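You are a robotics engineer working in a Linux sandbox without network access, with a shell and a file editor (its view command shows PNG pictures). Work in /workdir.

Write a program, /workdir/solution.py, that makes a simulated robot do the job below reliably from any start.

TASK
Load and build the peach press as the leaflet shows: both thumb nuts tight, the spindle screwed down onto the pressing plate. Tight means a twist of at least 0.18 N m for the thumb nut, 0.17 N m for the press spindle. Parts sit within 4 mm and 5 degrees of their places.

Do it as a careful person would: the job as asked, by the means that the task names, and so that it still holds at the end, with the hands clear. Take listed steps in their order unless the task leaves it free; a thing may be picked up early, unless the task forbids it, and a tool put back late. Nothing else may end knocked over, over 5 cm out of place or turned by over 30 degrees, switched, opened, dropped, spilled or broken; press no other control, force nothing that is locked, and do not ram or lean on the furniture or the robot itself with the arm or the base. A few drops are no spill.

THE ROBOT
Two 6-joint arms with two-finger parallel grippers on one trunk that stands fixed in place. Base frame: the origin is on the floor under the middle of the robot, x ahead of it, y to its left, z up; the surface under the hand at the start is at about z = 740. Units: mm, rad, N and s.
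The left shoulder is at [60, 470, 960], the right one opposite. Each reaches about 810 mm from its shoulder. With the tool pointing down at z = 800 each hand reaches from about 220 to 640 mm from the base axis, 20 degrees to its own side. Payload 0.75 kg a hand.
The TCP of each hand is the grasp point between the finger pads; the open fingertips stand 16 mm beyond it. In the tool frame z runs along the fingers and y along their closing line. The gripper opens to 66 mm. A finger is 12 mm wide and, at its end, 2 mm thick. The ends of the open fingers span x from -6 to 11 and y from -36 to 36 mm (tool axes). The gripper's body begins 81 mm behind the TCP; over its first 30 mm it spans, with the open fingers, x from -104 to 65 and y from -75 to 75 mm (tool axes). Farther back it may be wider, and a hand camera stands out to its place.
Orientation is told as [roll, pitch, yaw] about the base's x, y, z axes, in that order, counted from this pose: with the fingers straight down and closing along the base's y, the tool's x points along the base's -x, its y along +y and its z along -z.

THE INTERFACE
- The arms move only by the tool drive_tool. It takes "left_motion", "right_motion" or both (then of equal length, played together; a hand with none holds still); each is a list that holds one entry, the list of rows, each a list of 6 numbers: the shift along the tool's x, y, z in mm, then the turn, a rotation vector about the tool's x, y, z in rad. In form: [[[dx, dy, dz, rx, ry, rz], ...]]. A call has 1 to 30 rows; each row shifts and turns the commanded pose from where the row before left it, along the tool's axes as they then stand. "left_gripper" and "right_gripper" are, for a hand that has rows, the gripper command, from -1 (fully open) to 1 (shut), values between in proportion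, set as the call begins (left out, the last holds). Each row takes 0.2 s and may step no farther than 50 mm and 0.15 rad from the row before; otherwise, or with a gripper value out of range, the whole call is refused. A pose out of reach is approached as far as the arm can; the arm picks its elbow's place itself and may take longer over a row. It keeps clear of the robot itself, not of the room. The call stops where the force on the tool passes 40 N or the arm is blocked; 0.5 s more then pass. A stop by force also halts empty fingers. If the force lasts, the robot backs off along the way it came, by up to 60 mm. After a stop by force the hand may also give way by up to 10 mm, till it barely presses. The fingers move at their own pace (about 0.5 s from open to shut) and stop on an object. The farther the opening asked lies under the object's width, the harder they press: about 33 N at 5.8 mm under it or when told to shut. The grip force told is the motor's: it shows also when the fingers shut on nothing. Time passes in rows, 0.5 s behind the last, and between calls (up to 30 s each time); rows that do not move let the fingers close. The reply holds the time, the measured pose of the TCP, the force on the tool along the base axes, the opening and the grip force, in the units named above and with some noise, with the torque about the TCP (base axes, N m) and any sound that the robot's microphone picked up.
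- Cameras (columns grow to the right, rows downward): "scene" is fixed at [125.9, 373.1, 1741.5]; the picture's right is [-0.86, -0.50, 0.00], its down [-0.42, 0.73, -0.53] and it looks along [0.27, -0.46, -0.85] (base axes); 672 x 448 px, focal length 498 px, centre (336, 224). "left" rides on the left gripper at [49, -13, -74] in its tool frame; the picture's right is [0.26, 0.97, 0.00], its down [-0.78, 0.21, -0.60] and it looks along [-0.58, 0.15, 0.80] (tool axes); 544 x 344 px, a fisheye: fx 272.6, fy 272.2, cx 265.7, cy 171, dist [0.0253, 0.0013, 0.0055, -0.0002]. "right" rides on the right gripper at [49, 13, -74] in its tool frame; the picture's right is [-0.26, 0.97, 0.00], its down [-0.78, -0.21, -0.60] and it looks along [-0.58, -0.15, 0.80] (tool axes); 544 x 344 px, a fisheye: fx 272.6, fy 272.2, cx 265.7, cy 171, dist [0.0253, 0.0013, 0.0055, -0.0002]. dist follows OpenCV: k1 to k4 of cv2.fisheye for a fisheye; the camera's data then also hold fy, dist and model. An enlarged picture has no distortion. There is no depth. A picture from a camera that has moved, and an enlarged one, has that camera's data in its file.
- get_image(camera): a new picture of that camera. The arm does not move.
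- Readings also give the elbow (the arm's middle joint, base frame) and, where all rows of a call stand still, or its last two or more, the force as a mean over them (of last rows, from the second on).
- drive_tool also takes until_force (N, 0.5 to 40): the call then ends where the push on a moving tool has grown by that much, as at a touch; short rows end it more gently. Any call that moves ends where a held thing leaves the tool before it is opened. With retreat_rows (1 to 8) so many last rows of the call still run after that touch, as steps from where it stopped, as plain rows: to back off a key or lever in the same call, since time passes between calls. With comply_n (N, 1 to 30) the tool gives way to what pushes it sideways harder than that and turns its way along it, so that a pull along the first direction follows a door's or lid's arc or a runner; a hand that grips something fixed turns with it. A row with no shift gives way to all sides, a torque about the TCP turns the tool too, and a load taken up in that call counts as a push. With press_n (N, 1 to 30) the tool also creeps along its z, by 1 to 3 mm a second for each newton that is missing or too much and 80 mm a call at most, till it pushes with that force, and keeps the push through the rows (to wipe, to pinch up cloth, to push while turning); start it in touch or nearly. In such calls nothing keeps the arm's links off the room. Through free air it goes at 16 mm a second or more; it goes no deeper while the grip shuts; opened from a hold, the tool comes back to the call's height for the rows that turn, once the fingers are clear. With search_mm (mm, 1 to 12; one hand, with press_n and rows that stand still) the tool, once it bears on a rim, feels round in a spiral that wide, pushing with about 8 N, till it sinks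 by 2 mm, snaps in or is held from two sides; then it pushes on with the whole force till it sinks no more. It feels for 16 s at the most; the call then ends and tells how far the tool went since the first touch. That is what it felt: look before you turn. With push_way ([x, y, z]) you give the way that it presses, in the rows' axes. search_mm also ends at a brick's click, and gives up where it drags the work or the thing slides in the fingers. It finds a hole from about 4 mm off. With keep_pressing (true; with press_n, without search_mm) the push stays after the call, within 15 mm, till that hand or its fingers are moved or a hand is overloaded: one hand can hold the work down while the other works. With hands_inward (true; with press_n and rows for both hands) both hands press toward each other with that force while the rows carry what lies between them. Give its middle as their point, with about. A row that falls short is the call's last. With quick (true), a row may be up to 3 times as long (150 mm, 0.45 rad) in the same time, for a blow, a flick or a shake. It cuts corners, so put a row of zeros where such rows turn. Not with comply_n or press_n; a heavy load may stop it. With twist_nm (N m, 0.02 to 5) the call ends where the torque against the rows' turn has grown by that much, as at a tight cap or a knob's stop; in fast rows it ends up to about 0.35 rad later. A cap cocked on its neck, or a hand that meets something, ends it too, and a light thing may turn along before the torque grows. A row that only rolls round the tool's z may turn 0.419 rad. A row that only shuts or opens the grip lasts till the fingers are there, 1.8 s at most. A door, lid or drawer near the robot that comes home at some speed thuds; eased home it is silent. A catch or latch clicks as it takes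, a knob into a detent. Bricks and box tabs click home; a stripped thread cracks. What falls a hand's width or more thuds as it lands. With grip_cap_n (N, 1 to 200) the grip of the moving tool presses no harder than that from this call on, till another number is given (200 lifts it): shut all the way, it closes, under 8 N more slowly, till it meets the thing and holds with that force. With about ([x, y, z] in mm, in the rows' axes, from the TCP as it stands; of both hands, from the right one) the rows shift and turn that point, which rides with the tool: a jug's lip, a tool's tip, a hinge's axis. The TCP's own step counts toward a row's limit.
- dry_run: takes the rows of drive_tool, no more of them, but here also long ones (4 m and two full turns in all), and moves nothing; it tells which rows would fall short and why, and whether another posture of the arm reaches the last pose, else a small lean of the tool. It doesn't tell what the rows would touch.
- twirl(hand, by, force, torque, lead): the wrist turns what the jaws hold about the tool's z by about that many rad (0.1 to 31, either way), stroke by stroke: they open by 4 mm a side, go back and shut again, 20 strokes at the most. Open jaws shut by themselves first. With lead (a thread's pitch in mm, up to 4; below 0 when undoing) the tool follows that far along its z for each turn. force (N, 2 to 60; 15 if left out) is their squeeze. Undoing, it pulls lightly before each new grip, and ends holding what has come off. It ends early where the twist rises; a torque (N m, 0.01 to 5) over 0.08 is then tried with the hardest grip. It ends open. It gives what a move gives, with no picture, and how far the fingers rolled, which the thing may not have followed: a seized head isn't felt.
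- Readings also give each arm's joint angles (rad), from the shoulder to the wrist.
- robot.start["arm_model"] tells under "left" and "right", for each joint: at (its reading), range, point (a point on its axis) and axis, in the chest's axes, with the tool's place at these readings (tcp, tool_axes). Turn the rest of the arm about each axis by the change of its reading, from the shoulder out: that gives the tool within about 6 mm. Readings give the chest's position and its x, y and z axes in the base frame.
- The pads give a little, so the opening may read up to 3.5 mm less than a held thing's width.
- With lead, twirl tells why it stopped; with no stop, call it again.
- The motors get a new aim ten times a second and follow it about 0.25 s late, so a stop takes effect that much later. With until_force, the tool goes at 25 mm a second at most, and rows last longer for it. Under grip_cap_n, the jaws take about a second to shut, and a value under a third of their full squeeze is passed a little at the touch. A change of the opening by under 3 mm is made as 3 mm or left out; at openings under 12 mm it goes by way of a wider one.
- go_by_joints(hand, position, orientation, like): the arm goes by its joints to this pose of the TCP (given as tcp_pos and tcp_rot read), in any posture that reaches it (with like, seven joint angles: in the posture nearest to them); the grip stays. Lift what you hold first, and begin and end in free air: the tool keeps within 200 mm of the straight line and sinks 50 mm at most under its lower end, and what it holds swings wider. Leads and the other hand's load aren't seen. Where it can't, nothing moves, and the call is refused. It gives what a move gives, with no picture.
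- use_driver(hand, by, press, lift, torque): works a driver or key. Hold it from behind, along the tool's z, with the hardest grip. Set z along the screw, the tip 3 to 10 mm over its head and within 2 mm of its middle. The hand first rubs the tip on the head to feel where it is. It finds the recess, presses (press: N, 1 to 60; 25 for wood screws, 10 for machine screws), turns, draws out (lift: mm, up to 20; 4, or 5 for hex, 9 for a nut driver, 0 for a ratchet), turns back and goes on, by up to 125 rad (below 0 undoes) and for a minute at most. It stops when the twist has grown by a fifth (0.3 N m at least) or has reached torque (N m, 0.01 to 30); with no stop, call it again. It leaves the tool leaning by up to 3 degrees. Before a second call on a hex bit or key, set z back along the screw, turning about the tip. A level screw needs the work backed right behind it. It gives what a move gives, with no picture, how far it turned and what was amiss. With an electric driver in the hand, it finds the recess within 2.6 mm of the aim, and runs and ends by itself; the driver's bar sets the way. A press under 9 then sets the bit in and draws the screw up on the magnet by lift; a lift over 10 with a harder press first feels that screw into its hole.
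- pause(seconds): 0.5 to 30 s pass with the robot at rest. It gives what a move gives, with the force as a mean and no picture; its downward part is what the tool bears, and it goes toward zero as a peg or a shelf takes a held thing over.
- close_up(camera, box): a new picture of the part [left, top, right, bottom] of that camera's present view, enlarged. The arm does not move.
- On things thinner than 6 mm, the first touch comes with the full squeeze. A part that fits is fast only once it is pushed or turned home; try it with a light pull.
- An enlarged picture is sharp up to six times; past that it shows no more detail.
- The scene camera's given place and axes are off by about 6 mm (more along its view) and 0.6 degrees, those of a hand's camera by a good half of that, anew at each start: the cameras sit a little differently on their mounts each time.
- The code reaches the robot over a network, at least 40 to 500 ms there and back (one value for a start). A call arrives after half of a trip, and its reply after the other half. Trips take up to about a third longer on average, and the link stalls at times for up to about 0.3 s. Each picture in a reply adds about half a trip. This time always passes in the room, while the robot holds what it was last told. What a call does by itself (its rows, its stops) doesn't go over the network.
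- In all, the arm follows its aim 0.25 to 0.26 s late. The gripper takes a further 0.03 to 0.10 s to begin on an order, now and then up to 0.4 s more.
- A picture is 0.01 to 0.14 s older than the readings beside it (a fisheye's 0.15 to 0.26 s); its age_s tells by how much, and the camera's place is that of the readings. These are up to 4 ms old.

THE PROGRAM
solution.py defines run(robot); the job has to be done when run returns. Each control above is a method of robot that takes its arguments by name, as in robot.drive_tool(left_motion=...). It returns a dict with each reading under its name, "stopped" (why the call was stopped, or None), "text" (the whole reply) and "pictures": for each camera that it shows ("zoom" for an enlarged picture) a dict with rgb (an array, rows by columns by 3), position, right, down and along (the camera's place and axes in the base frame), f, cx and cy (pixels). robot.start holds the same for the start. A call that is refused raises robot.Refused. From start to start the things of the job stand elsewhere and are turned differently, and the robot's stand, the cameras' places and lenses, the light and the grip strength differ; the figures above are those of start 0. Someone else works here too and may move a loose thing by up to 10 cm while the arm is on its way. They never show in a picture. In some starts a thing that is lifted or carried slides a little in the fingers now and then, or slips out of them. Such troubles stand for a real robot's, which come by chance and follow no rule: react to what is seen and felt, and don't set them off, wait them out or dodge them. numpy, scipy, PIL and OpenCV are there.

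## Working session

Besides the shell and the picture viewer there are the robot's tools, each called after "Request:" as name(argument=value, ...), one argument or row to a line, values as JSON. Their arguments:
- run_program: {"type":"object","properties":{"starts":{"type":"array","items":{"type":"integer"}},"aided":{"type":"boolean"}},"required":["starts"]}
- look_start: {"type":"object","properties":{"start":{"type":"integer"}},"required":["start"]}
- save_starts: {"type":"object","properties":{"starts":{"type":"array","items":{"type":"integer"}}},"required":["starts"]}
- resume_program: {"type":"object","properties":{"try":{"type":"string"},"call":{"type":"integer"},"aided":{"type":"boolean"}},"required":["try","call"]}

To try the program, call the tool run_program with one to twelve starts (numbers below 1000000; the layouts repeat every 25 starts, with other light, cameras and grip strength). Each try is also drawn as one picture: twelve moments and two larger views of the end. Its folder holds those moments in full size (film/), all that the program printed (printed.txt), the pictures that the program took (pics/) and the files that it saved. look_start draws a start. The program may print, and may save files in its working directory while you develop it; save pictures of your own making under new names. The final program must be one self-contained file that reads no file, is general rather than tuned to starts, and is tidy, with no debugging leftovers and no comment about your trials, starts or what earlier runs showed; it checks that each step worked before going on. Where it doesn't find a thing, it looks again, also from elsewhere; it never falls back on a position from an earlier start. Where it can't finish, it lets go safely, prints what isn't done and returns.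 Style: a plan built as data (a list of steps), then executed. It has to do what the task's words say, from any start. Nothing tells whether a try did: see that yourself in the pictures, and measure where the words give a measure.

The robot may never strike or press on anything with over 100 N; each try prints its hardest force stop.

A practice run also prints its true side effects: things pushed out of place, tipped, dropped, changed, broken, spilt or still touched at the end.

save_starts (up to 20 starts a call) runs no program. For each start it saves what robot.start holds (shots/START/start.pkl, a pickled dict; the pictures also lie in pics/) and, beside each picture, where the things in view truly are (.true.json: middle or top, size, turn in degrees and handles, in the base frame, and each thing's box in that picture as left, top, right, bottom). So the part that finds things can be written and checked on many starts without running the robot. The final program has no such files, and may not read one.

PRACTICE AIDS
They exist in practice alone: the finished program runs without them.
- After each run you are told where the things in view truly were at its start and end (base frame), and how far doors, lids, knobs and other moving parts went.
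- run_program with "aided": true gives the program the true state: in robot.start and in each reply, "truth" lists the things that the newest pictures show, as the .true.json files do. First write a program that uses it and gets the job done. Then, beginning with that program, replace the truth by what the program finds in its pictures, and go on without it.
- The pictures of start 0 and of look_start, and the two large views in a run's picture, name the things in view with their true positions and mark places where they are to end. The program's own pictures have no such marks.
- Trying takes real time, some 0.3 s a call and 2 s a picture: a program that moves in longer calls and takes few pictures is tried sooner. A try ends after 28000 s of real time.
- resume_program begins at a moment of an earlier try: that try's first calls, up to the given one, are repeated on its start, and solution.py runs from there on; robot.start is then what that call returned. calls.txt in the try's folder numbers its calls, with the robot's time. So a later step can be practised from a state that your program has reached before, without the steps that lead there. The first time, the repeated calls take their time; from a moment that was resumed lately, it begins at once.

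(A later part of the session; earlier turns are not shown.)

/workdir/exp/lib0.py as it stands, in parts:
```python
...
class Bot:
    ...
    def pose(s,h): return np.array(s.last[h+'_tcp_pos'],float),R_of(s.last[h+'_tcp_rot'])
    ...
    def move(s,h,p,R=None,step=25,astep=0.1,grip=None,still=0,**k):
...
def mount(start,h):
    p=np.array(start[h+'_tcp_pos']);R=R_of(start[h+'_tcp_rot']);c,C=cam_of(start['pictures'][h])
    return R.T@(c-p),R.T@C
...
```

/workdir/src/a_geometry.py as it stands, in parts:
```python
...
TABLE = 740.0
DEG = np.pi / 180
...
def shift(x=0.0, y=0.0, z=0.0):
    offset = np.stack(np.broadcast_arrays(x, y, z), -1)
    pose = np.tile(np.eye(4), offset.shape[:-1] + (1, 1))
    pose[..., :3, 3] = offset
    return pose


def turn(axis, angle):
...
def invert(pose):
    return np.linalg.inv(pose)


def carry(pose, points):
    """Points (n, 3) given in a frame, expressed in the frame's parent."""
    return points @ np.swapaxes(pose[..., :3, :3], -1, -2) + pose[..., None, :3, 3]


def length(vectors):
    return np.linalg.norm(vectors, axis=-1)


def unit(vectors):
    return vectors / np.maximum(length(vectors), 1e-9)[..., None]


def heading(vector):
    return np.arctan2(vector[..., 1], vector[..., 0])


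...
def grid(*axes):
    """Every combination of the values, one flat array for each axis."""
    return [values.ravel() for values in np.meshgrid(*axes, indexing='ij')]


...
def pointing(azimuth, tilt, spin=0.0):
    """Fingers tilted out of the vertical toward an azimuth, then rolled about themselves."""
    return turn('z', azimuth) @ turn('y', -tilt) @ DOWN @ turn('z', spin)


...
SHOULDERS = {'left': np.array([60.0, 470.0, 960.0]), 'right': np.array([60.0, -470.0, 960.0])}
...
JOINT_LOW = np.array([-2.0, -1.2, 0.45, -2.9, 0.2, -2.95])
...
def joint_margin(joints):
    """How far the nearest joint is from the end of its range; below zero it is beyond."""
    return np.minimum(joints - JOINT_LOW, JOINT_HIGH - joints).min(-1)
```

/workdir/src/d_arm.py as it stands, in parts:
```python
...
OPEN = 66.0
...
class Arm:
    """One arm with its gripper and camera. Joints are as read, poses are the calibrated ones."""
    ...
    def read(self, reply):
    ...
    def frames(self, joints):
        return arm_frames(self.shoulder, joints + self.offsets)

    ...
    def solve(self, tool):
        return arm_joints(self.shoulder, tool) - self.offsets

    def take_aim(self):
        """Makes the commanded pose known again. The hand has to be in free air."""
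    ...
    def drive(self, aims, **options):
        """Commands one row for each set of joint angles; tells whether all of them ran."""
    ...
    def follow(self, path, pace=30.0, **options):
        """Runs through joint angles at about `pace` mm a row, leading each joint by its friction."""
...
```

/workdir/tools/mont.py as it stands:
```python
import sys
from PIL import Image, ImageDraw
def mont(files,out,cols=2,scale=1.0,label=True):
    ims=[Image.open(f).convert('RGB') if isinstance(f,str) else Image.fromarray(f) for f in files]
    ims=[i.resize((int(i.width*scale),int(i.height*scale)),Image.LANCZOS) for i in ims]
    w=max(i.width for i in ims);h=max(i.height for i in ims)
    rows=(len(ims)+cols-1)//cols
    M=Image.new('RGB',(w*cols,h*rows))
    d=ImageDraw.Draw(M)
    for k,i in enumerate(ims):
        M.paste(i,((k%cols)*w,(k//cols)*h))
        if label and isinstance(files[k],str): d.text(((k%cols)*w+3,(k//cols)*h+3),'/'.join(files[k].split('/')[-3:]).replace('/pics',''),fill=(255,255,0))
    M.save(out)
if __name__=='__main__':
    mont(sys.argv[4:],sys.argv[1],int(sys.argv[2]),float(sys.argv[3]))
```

```bash
cd /workdir/src && cat > b_shapes.py <<'E'

# ---------------------------------------------------------------- shapes

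def circle(radius, z, x=0.0):
    """Points on a level circle, with their tangents: (n, 2, 3)."""
    angle = np.linspace(0, 2 * np.pi, int(np.clip(2 * radius, 14, 56)), endpoint=False)
    cos, sin, zero = np.cos(angle), np.sin(angle), 0 * angle
    return np.stack([np.c_[x + radius * cos, radius * sin, z + zero], np.c_[-sin, cos, zero]], 1)


def segment(start, end, spacing=5.0):
    start, end = np.array(start, float), np.array(end, float)
    count = int(np.clip(length(end - start) / spacing, 2, 24))
    share = (np.arange(count)[:, None] + 0.5) / count
    return np.stack([start + share * (end - start), np.tile(unit(end - start), (count, 1))], 1)


def corner_distance(*gaps):
    """The signed distance to a convex body from the distances to its faces."""
    return np.sqrt(sum(np.maximum(gap, 0) ** 2 for gap in gaps)) + np.minimum(np.maximum.reduce(gaps), 0)


class Bore:
    """An upright round hole, given as (radius, z) from below; a blind one has a floor."""

    def __init__(self, *profile, x=0.0, blind=False):
        self.radii, self.heights = np.array(profile, float).T
        self.x, self.blind = x, blind

    def outside(self, points):
        return np.hypot(points[..., 0] - self.x, points[..., 1]) - np.interp(points[..., 2], self.heights, self.radii)

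    def depth(self, points):
        inside = -self.outside(points)
        return np.minimum(inside, points[..., 2] - self.heights[0]) if self.blind else inside

    def creases(self):
        return [circle(radius, z, self.x) for radius, z in zip(self.radii, self.heights)]


class Round(Bore):
    """An upright turned body, given as (radius, z) from below."""

    def __init__(self, *profile, x=0.0, bores=()):
        super().__init__(*profile, x=x)
        self.bores = bores

    def distance(self, points):
        z = points[..., 2]
        return corner_distance(self.outside(points), np.maximum(self.heights[0] - z, z - self.heights[-1]))

    def flanks(self, eye):
        """The lines along which the wall turns away from the eye."""
        toward, lines = eye[:2] - [self.x, 0], []
        for (r0, r1), (z0, z1) in zip(zip(self.radii, self.radii[1:]), zip(self.heights, self.heights[1:])):
            cosine = (r0 + (r1 - r0) / (z1 - z0) * (eye[2] - z0)) / max(length(toward), 1e-6)
            if z1 - z0 > 4 and abs(cosine) < 0.9:
                for angle in heading(toward) + np.array([1, -1]) * np.arccos(cosine):
                    ends = [(self.x + r * np.cos(angle), r * np.sin(angle), z) for r, z in ((r0, z0), (r1, z1))]
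                    lines.append(segment(*ends, spacing=3.0))
        return lines


class Block:
    def __init__(self, low, high, bores=()):
        self.low, self.high, self.bores = np.array(low, float), np.array(high, float), bores

    def distance(self, points):
        return corner_distance(*np.moveaxis(np.maximum(self.low - points, points - self.high), -1, 0))

    def creases(self):
        corners = np.array(grid(*zip(self.low, self.high))).T
        return [segment(a, b) for a in corners for b in corners if (b > a).sum() == 1 and (b >= a).all()]

    def flanks(self, eye):
        return []


@dataclass(eq=False)
class Shape:
    """What a thing looks like and the room it takes."""
    solids: list
    marks: list = field(default_factory=list)
    paints: list = field(default_factory=list)
    symmetry: float = 0.0
    rest: np.ndarray = field(default_factory=shift)

    def distance(self, points):
        return np.minimum.reduce([np.maximum.reduce([solid.distance(points)] + [b.depth(points) for b in solid.bores])
                                  for solid in self.solids])

    @cached_property
    def creases(self):
        bodies = self.solids + [bore for solid in self.solids for bore in solid.bores]
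        return np.vstack([line for body in bodies for line in body.creases()] + self.marks)

    @cached_property
    def middle(self):
        return (self.creases[:, 0].min(0) + self.creases[:, 0].max(0)) / 2

    @cached_property
    def radius(self):
        return length(self.creases[:, 0] - self.middle).max()

    def hides(self, points, eye, start=0.0):
        """Which of the points the eye cannot see for this shape."""
        ways, far = unit(eye - points), length(eye - points)
        along, hidden = np.full(len(points), start), np.zeros(len(points), bool)
        for _ in range(40):
            gap = self.distance(points + along[:, None] * ways)
            hidden |= gap < -0.08
            along = np.minimum(along + np.maximum(0.8 * gap, 0.4 + 0.03 * along), far)
            if (hidden | (along > np.minimum(far - 1, 400))).all():
                break
        return hidden

    def outline(self, eye):
        """The edges that the eye sees, as points and tangents."""
        edges = np.vstack([self.creases] + [line for solid in self.solids for line in solid.flanks(eye)])
        return edges[~self.hides(edges[:, 0], eye, 0.4)]


@dataclass(eq=False)
class Thing:
    name: str
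    shape: Shape
    pose: np.ndarray = None

    @property
    def middle(self):
        return carry(self.pose, self.shape.middle[None])[0]


#SHAPES
E
cat > b_parts.py <<'E'
POST_X, BASE_TOP, RECESS_FLOOR, POST_TOP, STUD_TOP = 78.0, 17.3, 12.3, 115.0, 143.0

BASE = Shape([Block((-100, -65, 0), (100, 65, BASE_TOP), [Bore((48.7, RECESS_FLOOR), (48.7, 16), (50, BASE_TOP), blind=True)])]
             + [Round((8, BASE_TOP), (8, POST_TOP), x=x) for x in (-POST_X, POST_X)]
             + [Round((4, POST_TOP), (4, STUD_TOP - 1), (3, STUD_TOP), x=x) for x in (-POST_X, POST_X)],
             symmetry=np.pi)
PAN = Shape([Round((46.5, 0), (56, 27), bores=[Bore((47, 5), (55, 27), blind=True)]), Round((4, 5), (4, 10), (2.5, 12))])
DRAIN = Shape([Round((28, 0), (28, 8), bores=[Bore((4.6, 6.8), (5.8, 8))])], rest=shift(z=20))
RING = Shape([Round((26, 0), (26, 16), bores=[Bore((9, 0), (9, 16))])], [circle(24.5, 16), circle(11.5, 16)], rest=shift(z=4))
DIVIDER = Shape([Round((28, 0), (28, 5))], rest=shift(z=20))
SLEEVE = Shape([Round((32.5, 0), (32.5, 66), bores=[Bore((29.5, 0), (29.5, 66))])])
PRESSER = Shape([Round((28, 0), (28, 7)), Round((11, 7), (11, 36)), Round((9, 36), (9, 37.5))], rest=shift(z=20))
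BAR = Shape([Block((-94, -15, 0), (94, 15, 16), [Bore((5, 0), (5, 16), x=x) for x in (-POST_X, 0, POST_X)])], symmetry=np.pi)
NUT = Shape([Round((8, 0), (8, 5.5)), Round((15, 5.5), (15, 17), bores=[Bore((4.4, 16), (5, 17))])])
SPINDLE = Shape([Round((5, 0), (5, 60)), Round((25, 60), (25, 78))], symmetry=2 * np.pi,
                rest=shift(z=4) @ turn('y', 71 * DEG))
DISH = Shape([Block((-80, -45, 0), (80, 45, 8))], symmetry=np.pi)
BOARD = Shape([Block((-125, -40, 0), (125, 40, 12))], symmetry=np.pi)
REST = Shape([Block((-130, -25, 0), (130, 25, 40))], symmetry=2 * np.pi)
LEAFLET = Shape([Block((-210, 0, -150), (210, 297, 0))], symmetry=2 * np.pi, rest=turn('x', 63 * DEG))

E
cat > e_room.py <<'E'

# ---------------------------------------------------------------- room to move

def hand_spheres(opening):
    """Spheres (x, y, z, radius) that fill the gripper, in the tool's frame."""
    spheres = [(0, 0, z, 33) for z in (-140, -170, -200)] + [(x, 0, -108, 32) for x in (-20, -60, -97)]
    spheres += [(x, y, -114, 24) for x in (-102, -84) for y in (-13, 13)]
    spheres += [(x, y, -83, 15) for x in (-9, 9) for y in range(-66, 67, 22)]
    spheres += [(48, y, -82, 20) for y in (-18, 0, 18)]
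    for z, low, high, thick in ((14.5, -3, 8, 3), (11, -4.5, 9.5, 4.5), (6, -6, 11, 6.5), (0, -8, 13, 9), (-9, -12, 16, 13),
                                (-19, -16, 19, 18), (-31, -21, 22, 22), (-45, -27, 27, 27), (-60, -27, 27, 28)):
        spheres += [(x, side * (opening + thick) / 2, z, thick / 2) for side in (-1, 1)
                    for x in (low + thick / 2, (low + high) / 2, high - thick / 2)]
    return np.array(spheres, float)


FOREARM_SPHERES = np.array([(0, 0, z, 34) for z in range(60, 301, 40)], float)


class Room:
    """The table and all that is known to stand on it."""

    def __init__(self):
        self.things = []
        self.front, self.right = 300.0, -610.0
        self.floor = TABLE + 285

    def gaps(self, centres, radii, ignore=()):
        """For stacks of spheres, the least distance to the table, the wall and the things."""
        least = (np.minimum(centres[..., 2] - self.floor, centres[..., 1] - self.right + 20) - radii).min(-1)
        for thing in self.things:
            if thing not in ignore and thing.pose is not None:
                near = length(centres - thing.middle) - radii < thing.shape.radius + 40
                gap = np.full(near.shape, 40.0)
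                gap[near] = thing.shape.distance(carry(invert(thing.pose), centres[near])) - (radii + 0 * near)[near]
                least = np.minimum(least, gap.min(-1))
        return np.minimum(least, 40.0)

    def clearance(self, arm, joints, opening=OPEN, ignore=(), load=None):
        """The least distance from the arm, and from the points of its load, to anything else."""
        elbow, tool = arm.frames(joints)
        hand = hand_spheres(opening)
        if load is not None:
            hand = np.vstack([hand, np.c_[load, np.zeros(len(load))]])
        centres = np.concatenate([carry(tool, hand[:, :3]), carry(elbow, FOREARM_SPHERES[:, :3])], -2)
        return self.gaps(centres, np.r_[hand[:, 3], FOREARM_SPHERES[:, 3]], ignore)

    def route(self, arm, start, goal, **hand):
        """A way through the joint angles, raised at the shoulder by as much as it takes to be clear."""
        share = np.linspace(0, 1, 41)[:, None]
        ends = self.clearance(arm, np.array([start, goal]), **hand) - 2
        needed = np.minimum(22, np.minimum(ends[0] + 120 * share[:, 0], ends[1] + 120 * (1 - share[:, 0])))
        for lift in np.array([0, 4, 8, 13, 20, 30, 42, 56]) * DEG:
            for first in (0.0, 0.15) if lift else (0.0,):
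                progress = np.clip((share - first) / (1 - 2 * first), 0, 1)
                path = start + (goal - start) * (3 - 2 * progress) * progress ** 2
                path[:, 1:2] -= lift * np.sin(np.pi / 2 * np.minimum(4 * np.minimum(share, 1 - share), 1))
                if path[:, 1].min() > JOINT_LOW[1] and (self.clearance(arm, path, **hand) >= needed).all():
                    return path[1:]
        return None

E
cd /workdir && cat > exp/e10.py <<'E'
import pickle
NAMES={'press base':BASE,'juice pan':PAN,'drain plate':DRAIN,'peach ring':RING,'divider plate':DIVIDER,'press sleeve':SLEEVE,'pressing plate':PRESSER,'cross bar':BAR,'thumb nut':NUT,'press spindle':SPINDLE,'fruit dish':DISH,'plate board':BOARD,'spindle rest':REST,'leaflet':LEAFLET}
def fisheye(lens,xy):
    r=length(xy)+1e-9;t=np.arctan(r);k=lens['dist'];td=t*(1+k[0]*t**2+k[1]*t**4+k[2]*t**6+k[3]*t**8)
    return xy*(td/r)[...,None]*[lens['f'],lens['fy']]+[lens['cx'],lens['cy']]
def run(robot):
    L=[];T={};arms={s:Arm(robot,s) for s in SHOULDERS};room=Room();rng=np.random.default_rng(1)
    def note(r):
        t=r.get('truth');t=t['things'] if isinstance(t,dict) else t
        for x in t or []:T[x['name'],tuple(x['centre'])]=x
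    def shot(a,tag,box,**k):
        r=robot.close_up(camera=a if a=='scene' else a.side,box=[int(b) for b in box]);note(r);p=dict(r['pictures']['zoom'])
        p['png']=cv2.imencode('.png',p.pop('rgb'))[1];L.append(dict(tag=tag,side=a if a=='scene' else a.side,pic=p,opening=None if a=='scene' else a.opening,**k))
    def aimbox(a,X,rad):
        Y=carry(invert(a.tool()@a.mount),np.array([X]))[0];c=Y[:2]/Y[2];w=rad*length(Y)/Y[2]**2
        b=np.clip(fisheye(a.lens,np.array([c-w,c+w])),0,[544,344]).ravel();b[2:]=np.maximum(b[2:],b[:2]+20);return b
    def go(a,q,**k):
        if not a.aim_known:a.take_aim()
        p=room.route(a,a.joints,q,**k)
        if p is None:print('no route');return False
        return a.follow(p,40)
    def at(a,az,r,z,tilt,spin=0):
        s=1 if a.side=='right' else -1;az=az*DEG*s
        return a.solve(shift(a.shoulder[0]+r*np.cos(az),a.shoulder[1]+r*np.sin(az),z)@pointing(az,tilt*DEG,spin*s))
    note(robot.start)
    room.floor=TABLE+230
    for a in arms.values(): go(a,at(a,10,330,1080,0))
    shot('scene','scene',[0,0,672,448])
    for a in arms.values():
        for az,r,t in((5,350,0),(5,500,25),(30,500,25),(30,350,0),(55,380,0),(50,500,25)):
            go(a,at(a,az,r,1080,t));shot(a,'survey',[116,0,416,110])
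        go(a,at(a,10,330,1080,0))
        for g in(-1,0,.8):
            a.drive(np.array([a.aim]*5),**{a.side+'_gripper':g});shot(a,'fingers',[90,90,450,344])
        a.drive(np.array([a.aim]*3),**{a.side+'_gripper':-1})
    things=[]
    for t in T.values():
        c=t['centre'];sh=NAMES[t['name']];P=shift(c[0],c[1],TABLE)@turn('z',t['yaw']*DEG)
        if sh is LEAFLET:P=P@shift(y=-96)
        if sh is SPINDLE: sh=Shape([Round((50,0),(50,55))])
        things.append(Thing(t['name'],sh,P@sh.rest))
    if not any(t.name=='leaflet' for t in things):things.append(Thing('leaflet',Shape([Block((-400,0,-150),(400,297,0))]),shift(610,0,TABLE)@turn('z',-np.pi/2)@LEAFLET.rest))
    room.things=things;room.floor=TABLE
    base=[t for t in things if t.name=='press base'][0];X=base.pose[:3,3]+[0,0,40]
    for a in arms.values():
        az,tilt,spin,d=grid(np.arange(-180,180,20)*DEG,np.arange(0,66,13)*DEG,np.arange(-180,180,45)*DEG,[230,300,380,460,560])
        R=pointing(az,tilt,spin);sight=R[:,:3,:3]@[-np.sin(.16),0,np.cos(.16)];R[:,:3,3]=X-sight*d[:,None]-R[:,:3,:3]@a.mount[:3,3]
        Q=a.solve(R);ok=(joint_margin(Q)>.05)&(R[:,2,3]>1030)&(Q[:,4]>.4);Q,d=Q[ok],d[ok];ok=room.clearance(a,Q)>35;Q,d=Q[ok],d[ok]
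        W=np.array([1,2,1.5,.7,1,.5]);pick=[d.argmin()]
        for i in range(8):pick.append((length((Q[:,None]-Q[pick])*W).min(1)/d**1.5).argmax())
        for i in sorted(pick,key=lambda i:Q[i,5]):
            if go(a,Q[i]):shot(a,'base',aimbox(a,X,150))
        for t in things:
            near=min(arms.values(),key=lambda b:length(b.shoulder-t.middle))
            if t.name in('leaflet','plate board','fruit dish') or (near is not a and t is not base):continue
            n=400;X2=t.middle;az=heading(X2-a.shoulder)+rng.uniform(-.7,.7,n);R=pointing(az,rng.uniform(0,.8,n),rng.choice([0,0,1.5,-1.5,2.8,-2.8],n))
            R[:,:3,3]=X2-R[:,:3,2]*(45+t.shape.radius*1.1);Q=a.solve(R);ok=(joint_margin(Q)>.05);Q=Q[ok]
            Q=Q[room.clearance(a,Q)>33] if len(Q) else Q
            if len(Q) and go(a,Q[0]):shot(a,'close',aimbox(a,X2,t.shape.radius*1.15+22),name=t.name,centre=X2)
            else:print('no look',t.name)
        go(a,at(a,10,330,1080,0))
    pickle.dump(dict(shots=L,truth=list(T.values()),start={k:v for k,v in robot.start.items() if k!='pictures'},lens={s:{k:v for k,v in robot.start['pictures'][s].items() if k!='rgb'} for s in arms}),open('data.pkl','wb'))
E
cat src/a_geometry.py src/b_shapes.py src/b_parts.py src/d_arm.py src/e_room.py exp/e10.py > solution.py; python3 -c "import solution"
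```

```text
(no output)
```

Request:
run_program(
  starts=[0],
  aided=true,
)

```text
start 0: the program ran to its end; ended at 227 s after 114 calls; force stops 0; side effects: none; picture: runs/013_start0/film.png
truly, at the start (base frame, mm): press base middle [418.0, -176.0, 811.0], turned 6.0 degrees; juice pan middle [427.0, 89.0, 753.0], turned -103.0 degrees; drain plate middle [681.0, 151.0, 764.0], turned -122.0 degrees; press sleeve middle [486.0, 281.0, 773.0], turned 105.0 degrees; peach ring middle [375.0, -426.0, 752.0], turned -87.0 degrees; divider plate middle [725.0, 224.0, 762.0], turned -122.0 degrees; peach ring middle [379.0, -502.0, 752.0], turned -87.0 degrees; pressing plate middle [636.0, 79.0, 779.0], turned -122.0 degrees; cross bar middle [523.0, -391.0, 752.0], turned 16.0 degrees; thumb nut middle [508.0, -296.0, 748.0], turned 1.0 degrees; press spindle middle [729.0, -533.0, 756.0], turned 26.0 degrees; fruit dish middle [377.0, -464.0, 744.0], turned -87.0 degrees; spindle rest middle [593.0, -490.0, 760.0], turned -95.0 degrees; plate board middle [681.0, 151.0, 750.0], turned -122.0 degrees
truly, at the end (base frame, mm): press base middle [418.0, -176.0, 811.0], turned 6.0 degrees; juice pan middle [427.0, 89.0, 753.0], turned -103.0 degrees; drain plate middle [681.0, 151.0, 764.0], turned -122.0 degrees; press sleeve middle [486.0, 281.0, 773.0], turned 105.0 degrees; peach ring middle [375.0, -426.0, 752.0], turned -87.0 degrees; divider plate middle [725.0, 224.0, 762.0], turned -122.0 degrees; peach ring middle [379.0, -502.0, 752.0], turned -87.0 degrees; pressing plate middle [636.0, 79.0, 779.0], turned -122.0 degrees; cross bar middle [523.0, -391.0, 752.0], turned 16.0 degrees; thumb nut middle [657.0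, -182.0, 748.0], turned 39.0 degrees; thumb nut middle [508.0, -296.0, 748.0], turned 1.0 degrees; press spindle middle [729.0, -533.0, 756.0], turned 26.0 degrees; fruit dish middle [377.0, -464.0, 744.0], turned -87.0 degrees; spindle rest middle [593.0, -490.0, 760.0], turned -95.0 degrees
```

```bash
cd /workdir && python3 - <<'E'
import pickle,cv2,sys,glob
sys.path.insert(0,'tools')
from mont import mont
D=pickle.load(open(sorted(glob.glob('runs/*/data.pkl'))[-1],'rb'))
mont([cv2.imdecode(s['pic']['png'],1) for s in D['shots'][1:]],'tmp/m.png',9,0.38)
print([(s['tag'][0],round(s['pic']['f'])) for s in D['shots']])
E
```

```text
[('s', 498), ('s', 386), ('s', 386), ('s', 386), ('s', 386), ('s', 386), ('s', 386), ('f', 302), ('f', 302), ('f', 302), ('s', 386), ('s', 386), ('s', 386), ('s', 386), ('s', 386), ('s', 386), ('f', 302), ('f', 302), ('f', 302), ('b', 646), ('b', 650), ('b', 528), ('b', 756), ('b', 771), ('b', 621), ('b', 534), ('b', 642), ('b', 646), ('c', 340), ('c', 489), ('c', 666), ('c', 539), ('c', 659), ('c', 585), ('b', 509), ('b', 514), ('b', 617), ('b', 519), ('b', 621), ('b', 498), ('b', 621), ('b', 499), ('b', 497), ('c', 338), ('c', 683), ('c', 684), ('c', 391), ('c', 850), ('c', 488), ('c', 337), ('c', 830)]
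```

View /workdir/tmp/m.png

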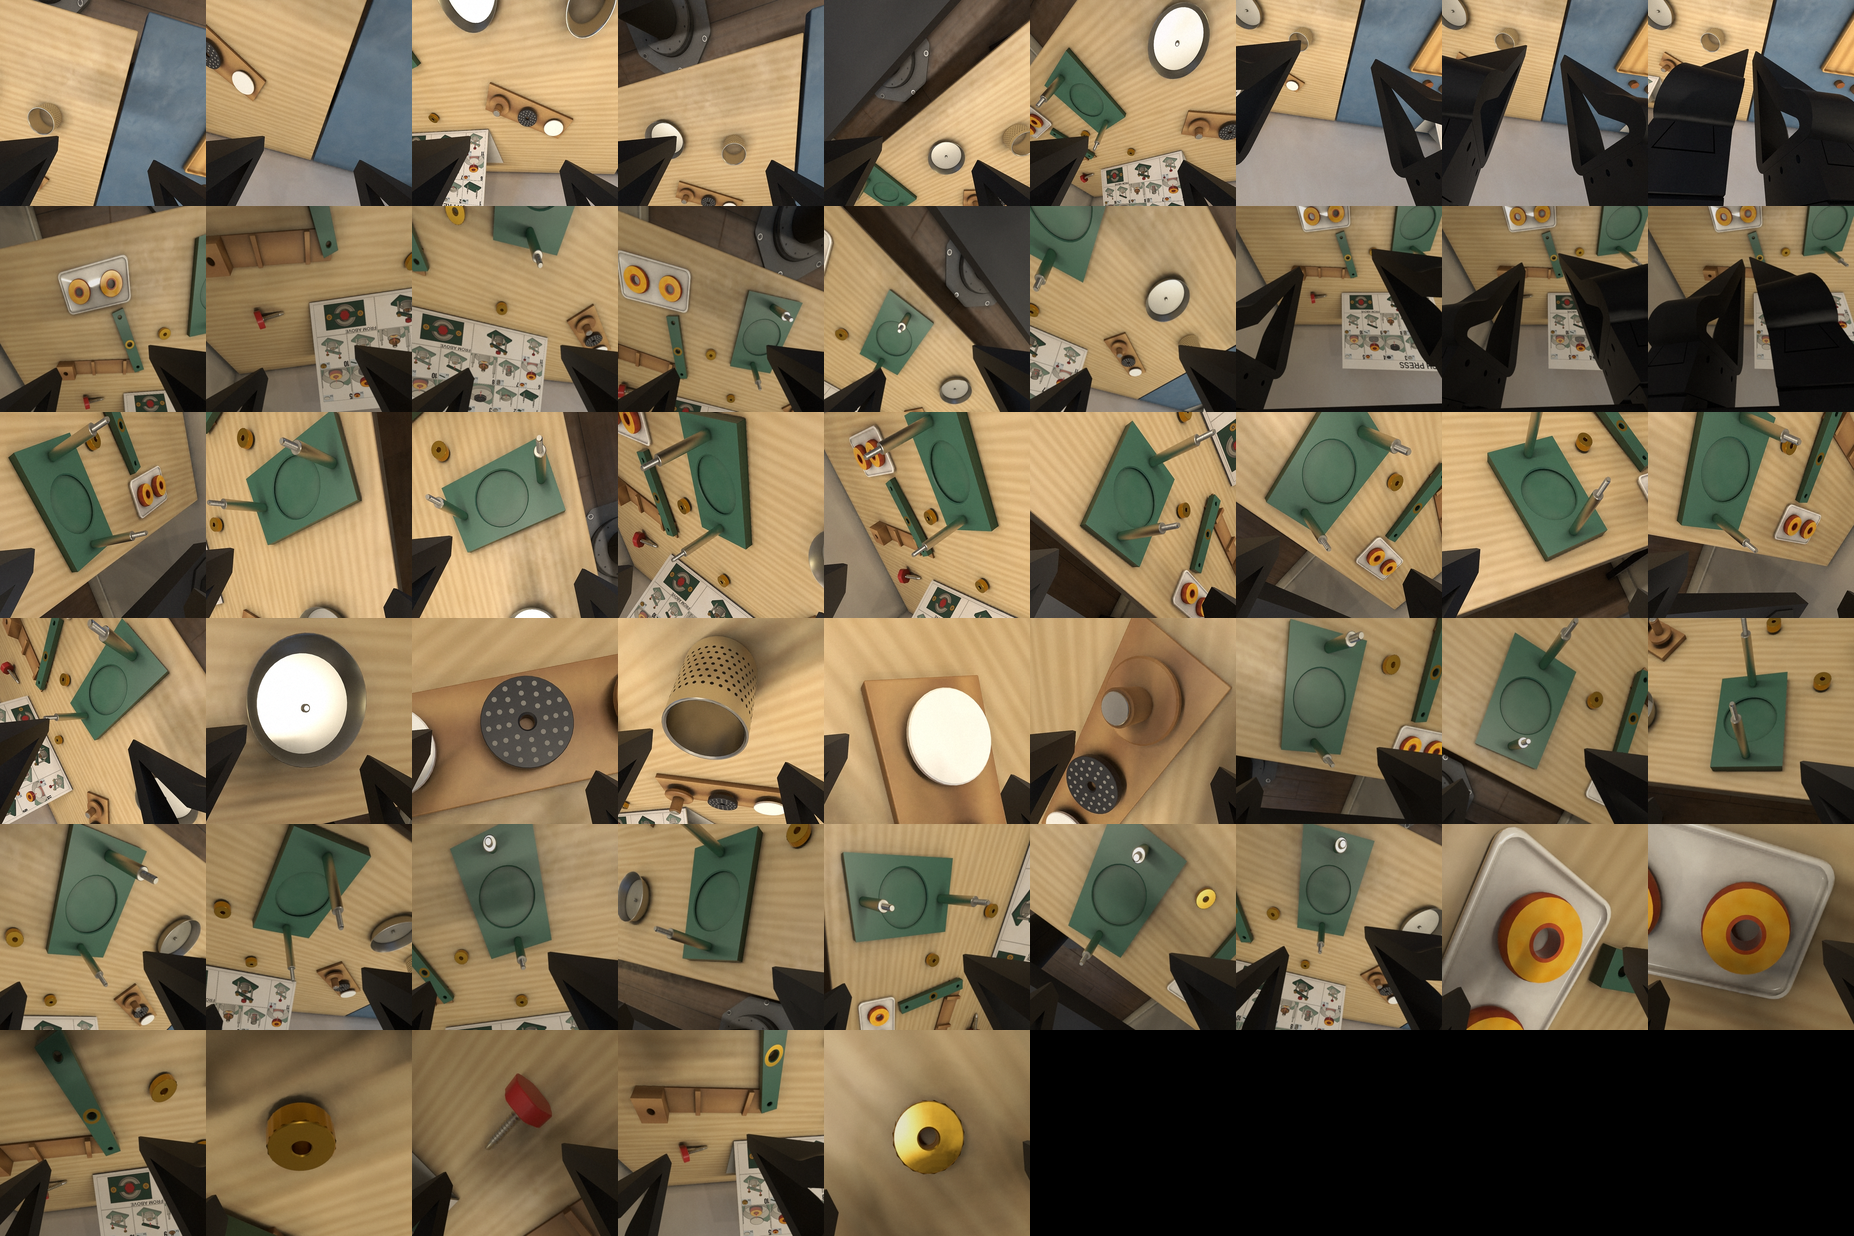

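```bash
cd /workdir && python3 - <<'E'
s=open('exp/e10.py').read()
s=s.replace("""        for az,r,t in((5,350,0),(5,500,25),(30,500,25),(30,350,0),(55,380,0),(50,500,25)):
            go(a,at(a,az,r,1080,t));shot(a,'survey',[116,0,416,110])""","""        for x,y,t in((380,430,-8),(520,400,15),(500,130,15),(380,150,-8)):
            go(a,a.solve(shift(x,y*np.sign(a.shoulder[1]),1090)@pointing(0,t*DEG)));shot(a,'survey',[116,0,416,110])""")
s=s.replace("for g in(-1,0,.8):","for g in(-1,.5):").replace("[90,90,450,344]","[130,70,400,300]").replace("for i in range(8):pick","for i in range(7):pick")
s=s.replace("        go(a,at(a,10,330,1080,0))\n        for g","        go(a,a.solve(shift(400,300*np.sign(a.shoulder[1]),1060)@pointing(0,-12*DEG)))\n        for g")
s=s.replace("**{a.side+'_gripper':-1})\n","**{a.side+'_gripper':-1});go(a,at(a,10,330,1080,0))\n")
open('exp/e10.py','w').write(s)
E
cat src/a_geometry.py src/b_shapes.py src/b_parts.py src/d_arm.py src/e_room.py exp/e10.py > solution.py; python3 -c "import solution"
```

```text
(no output)
```

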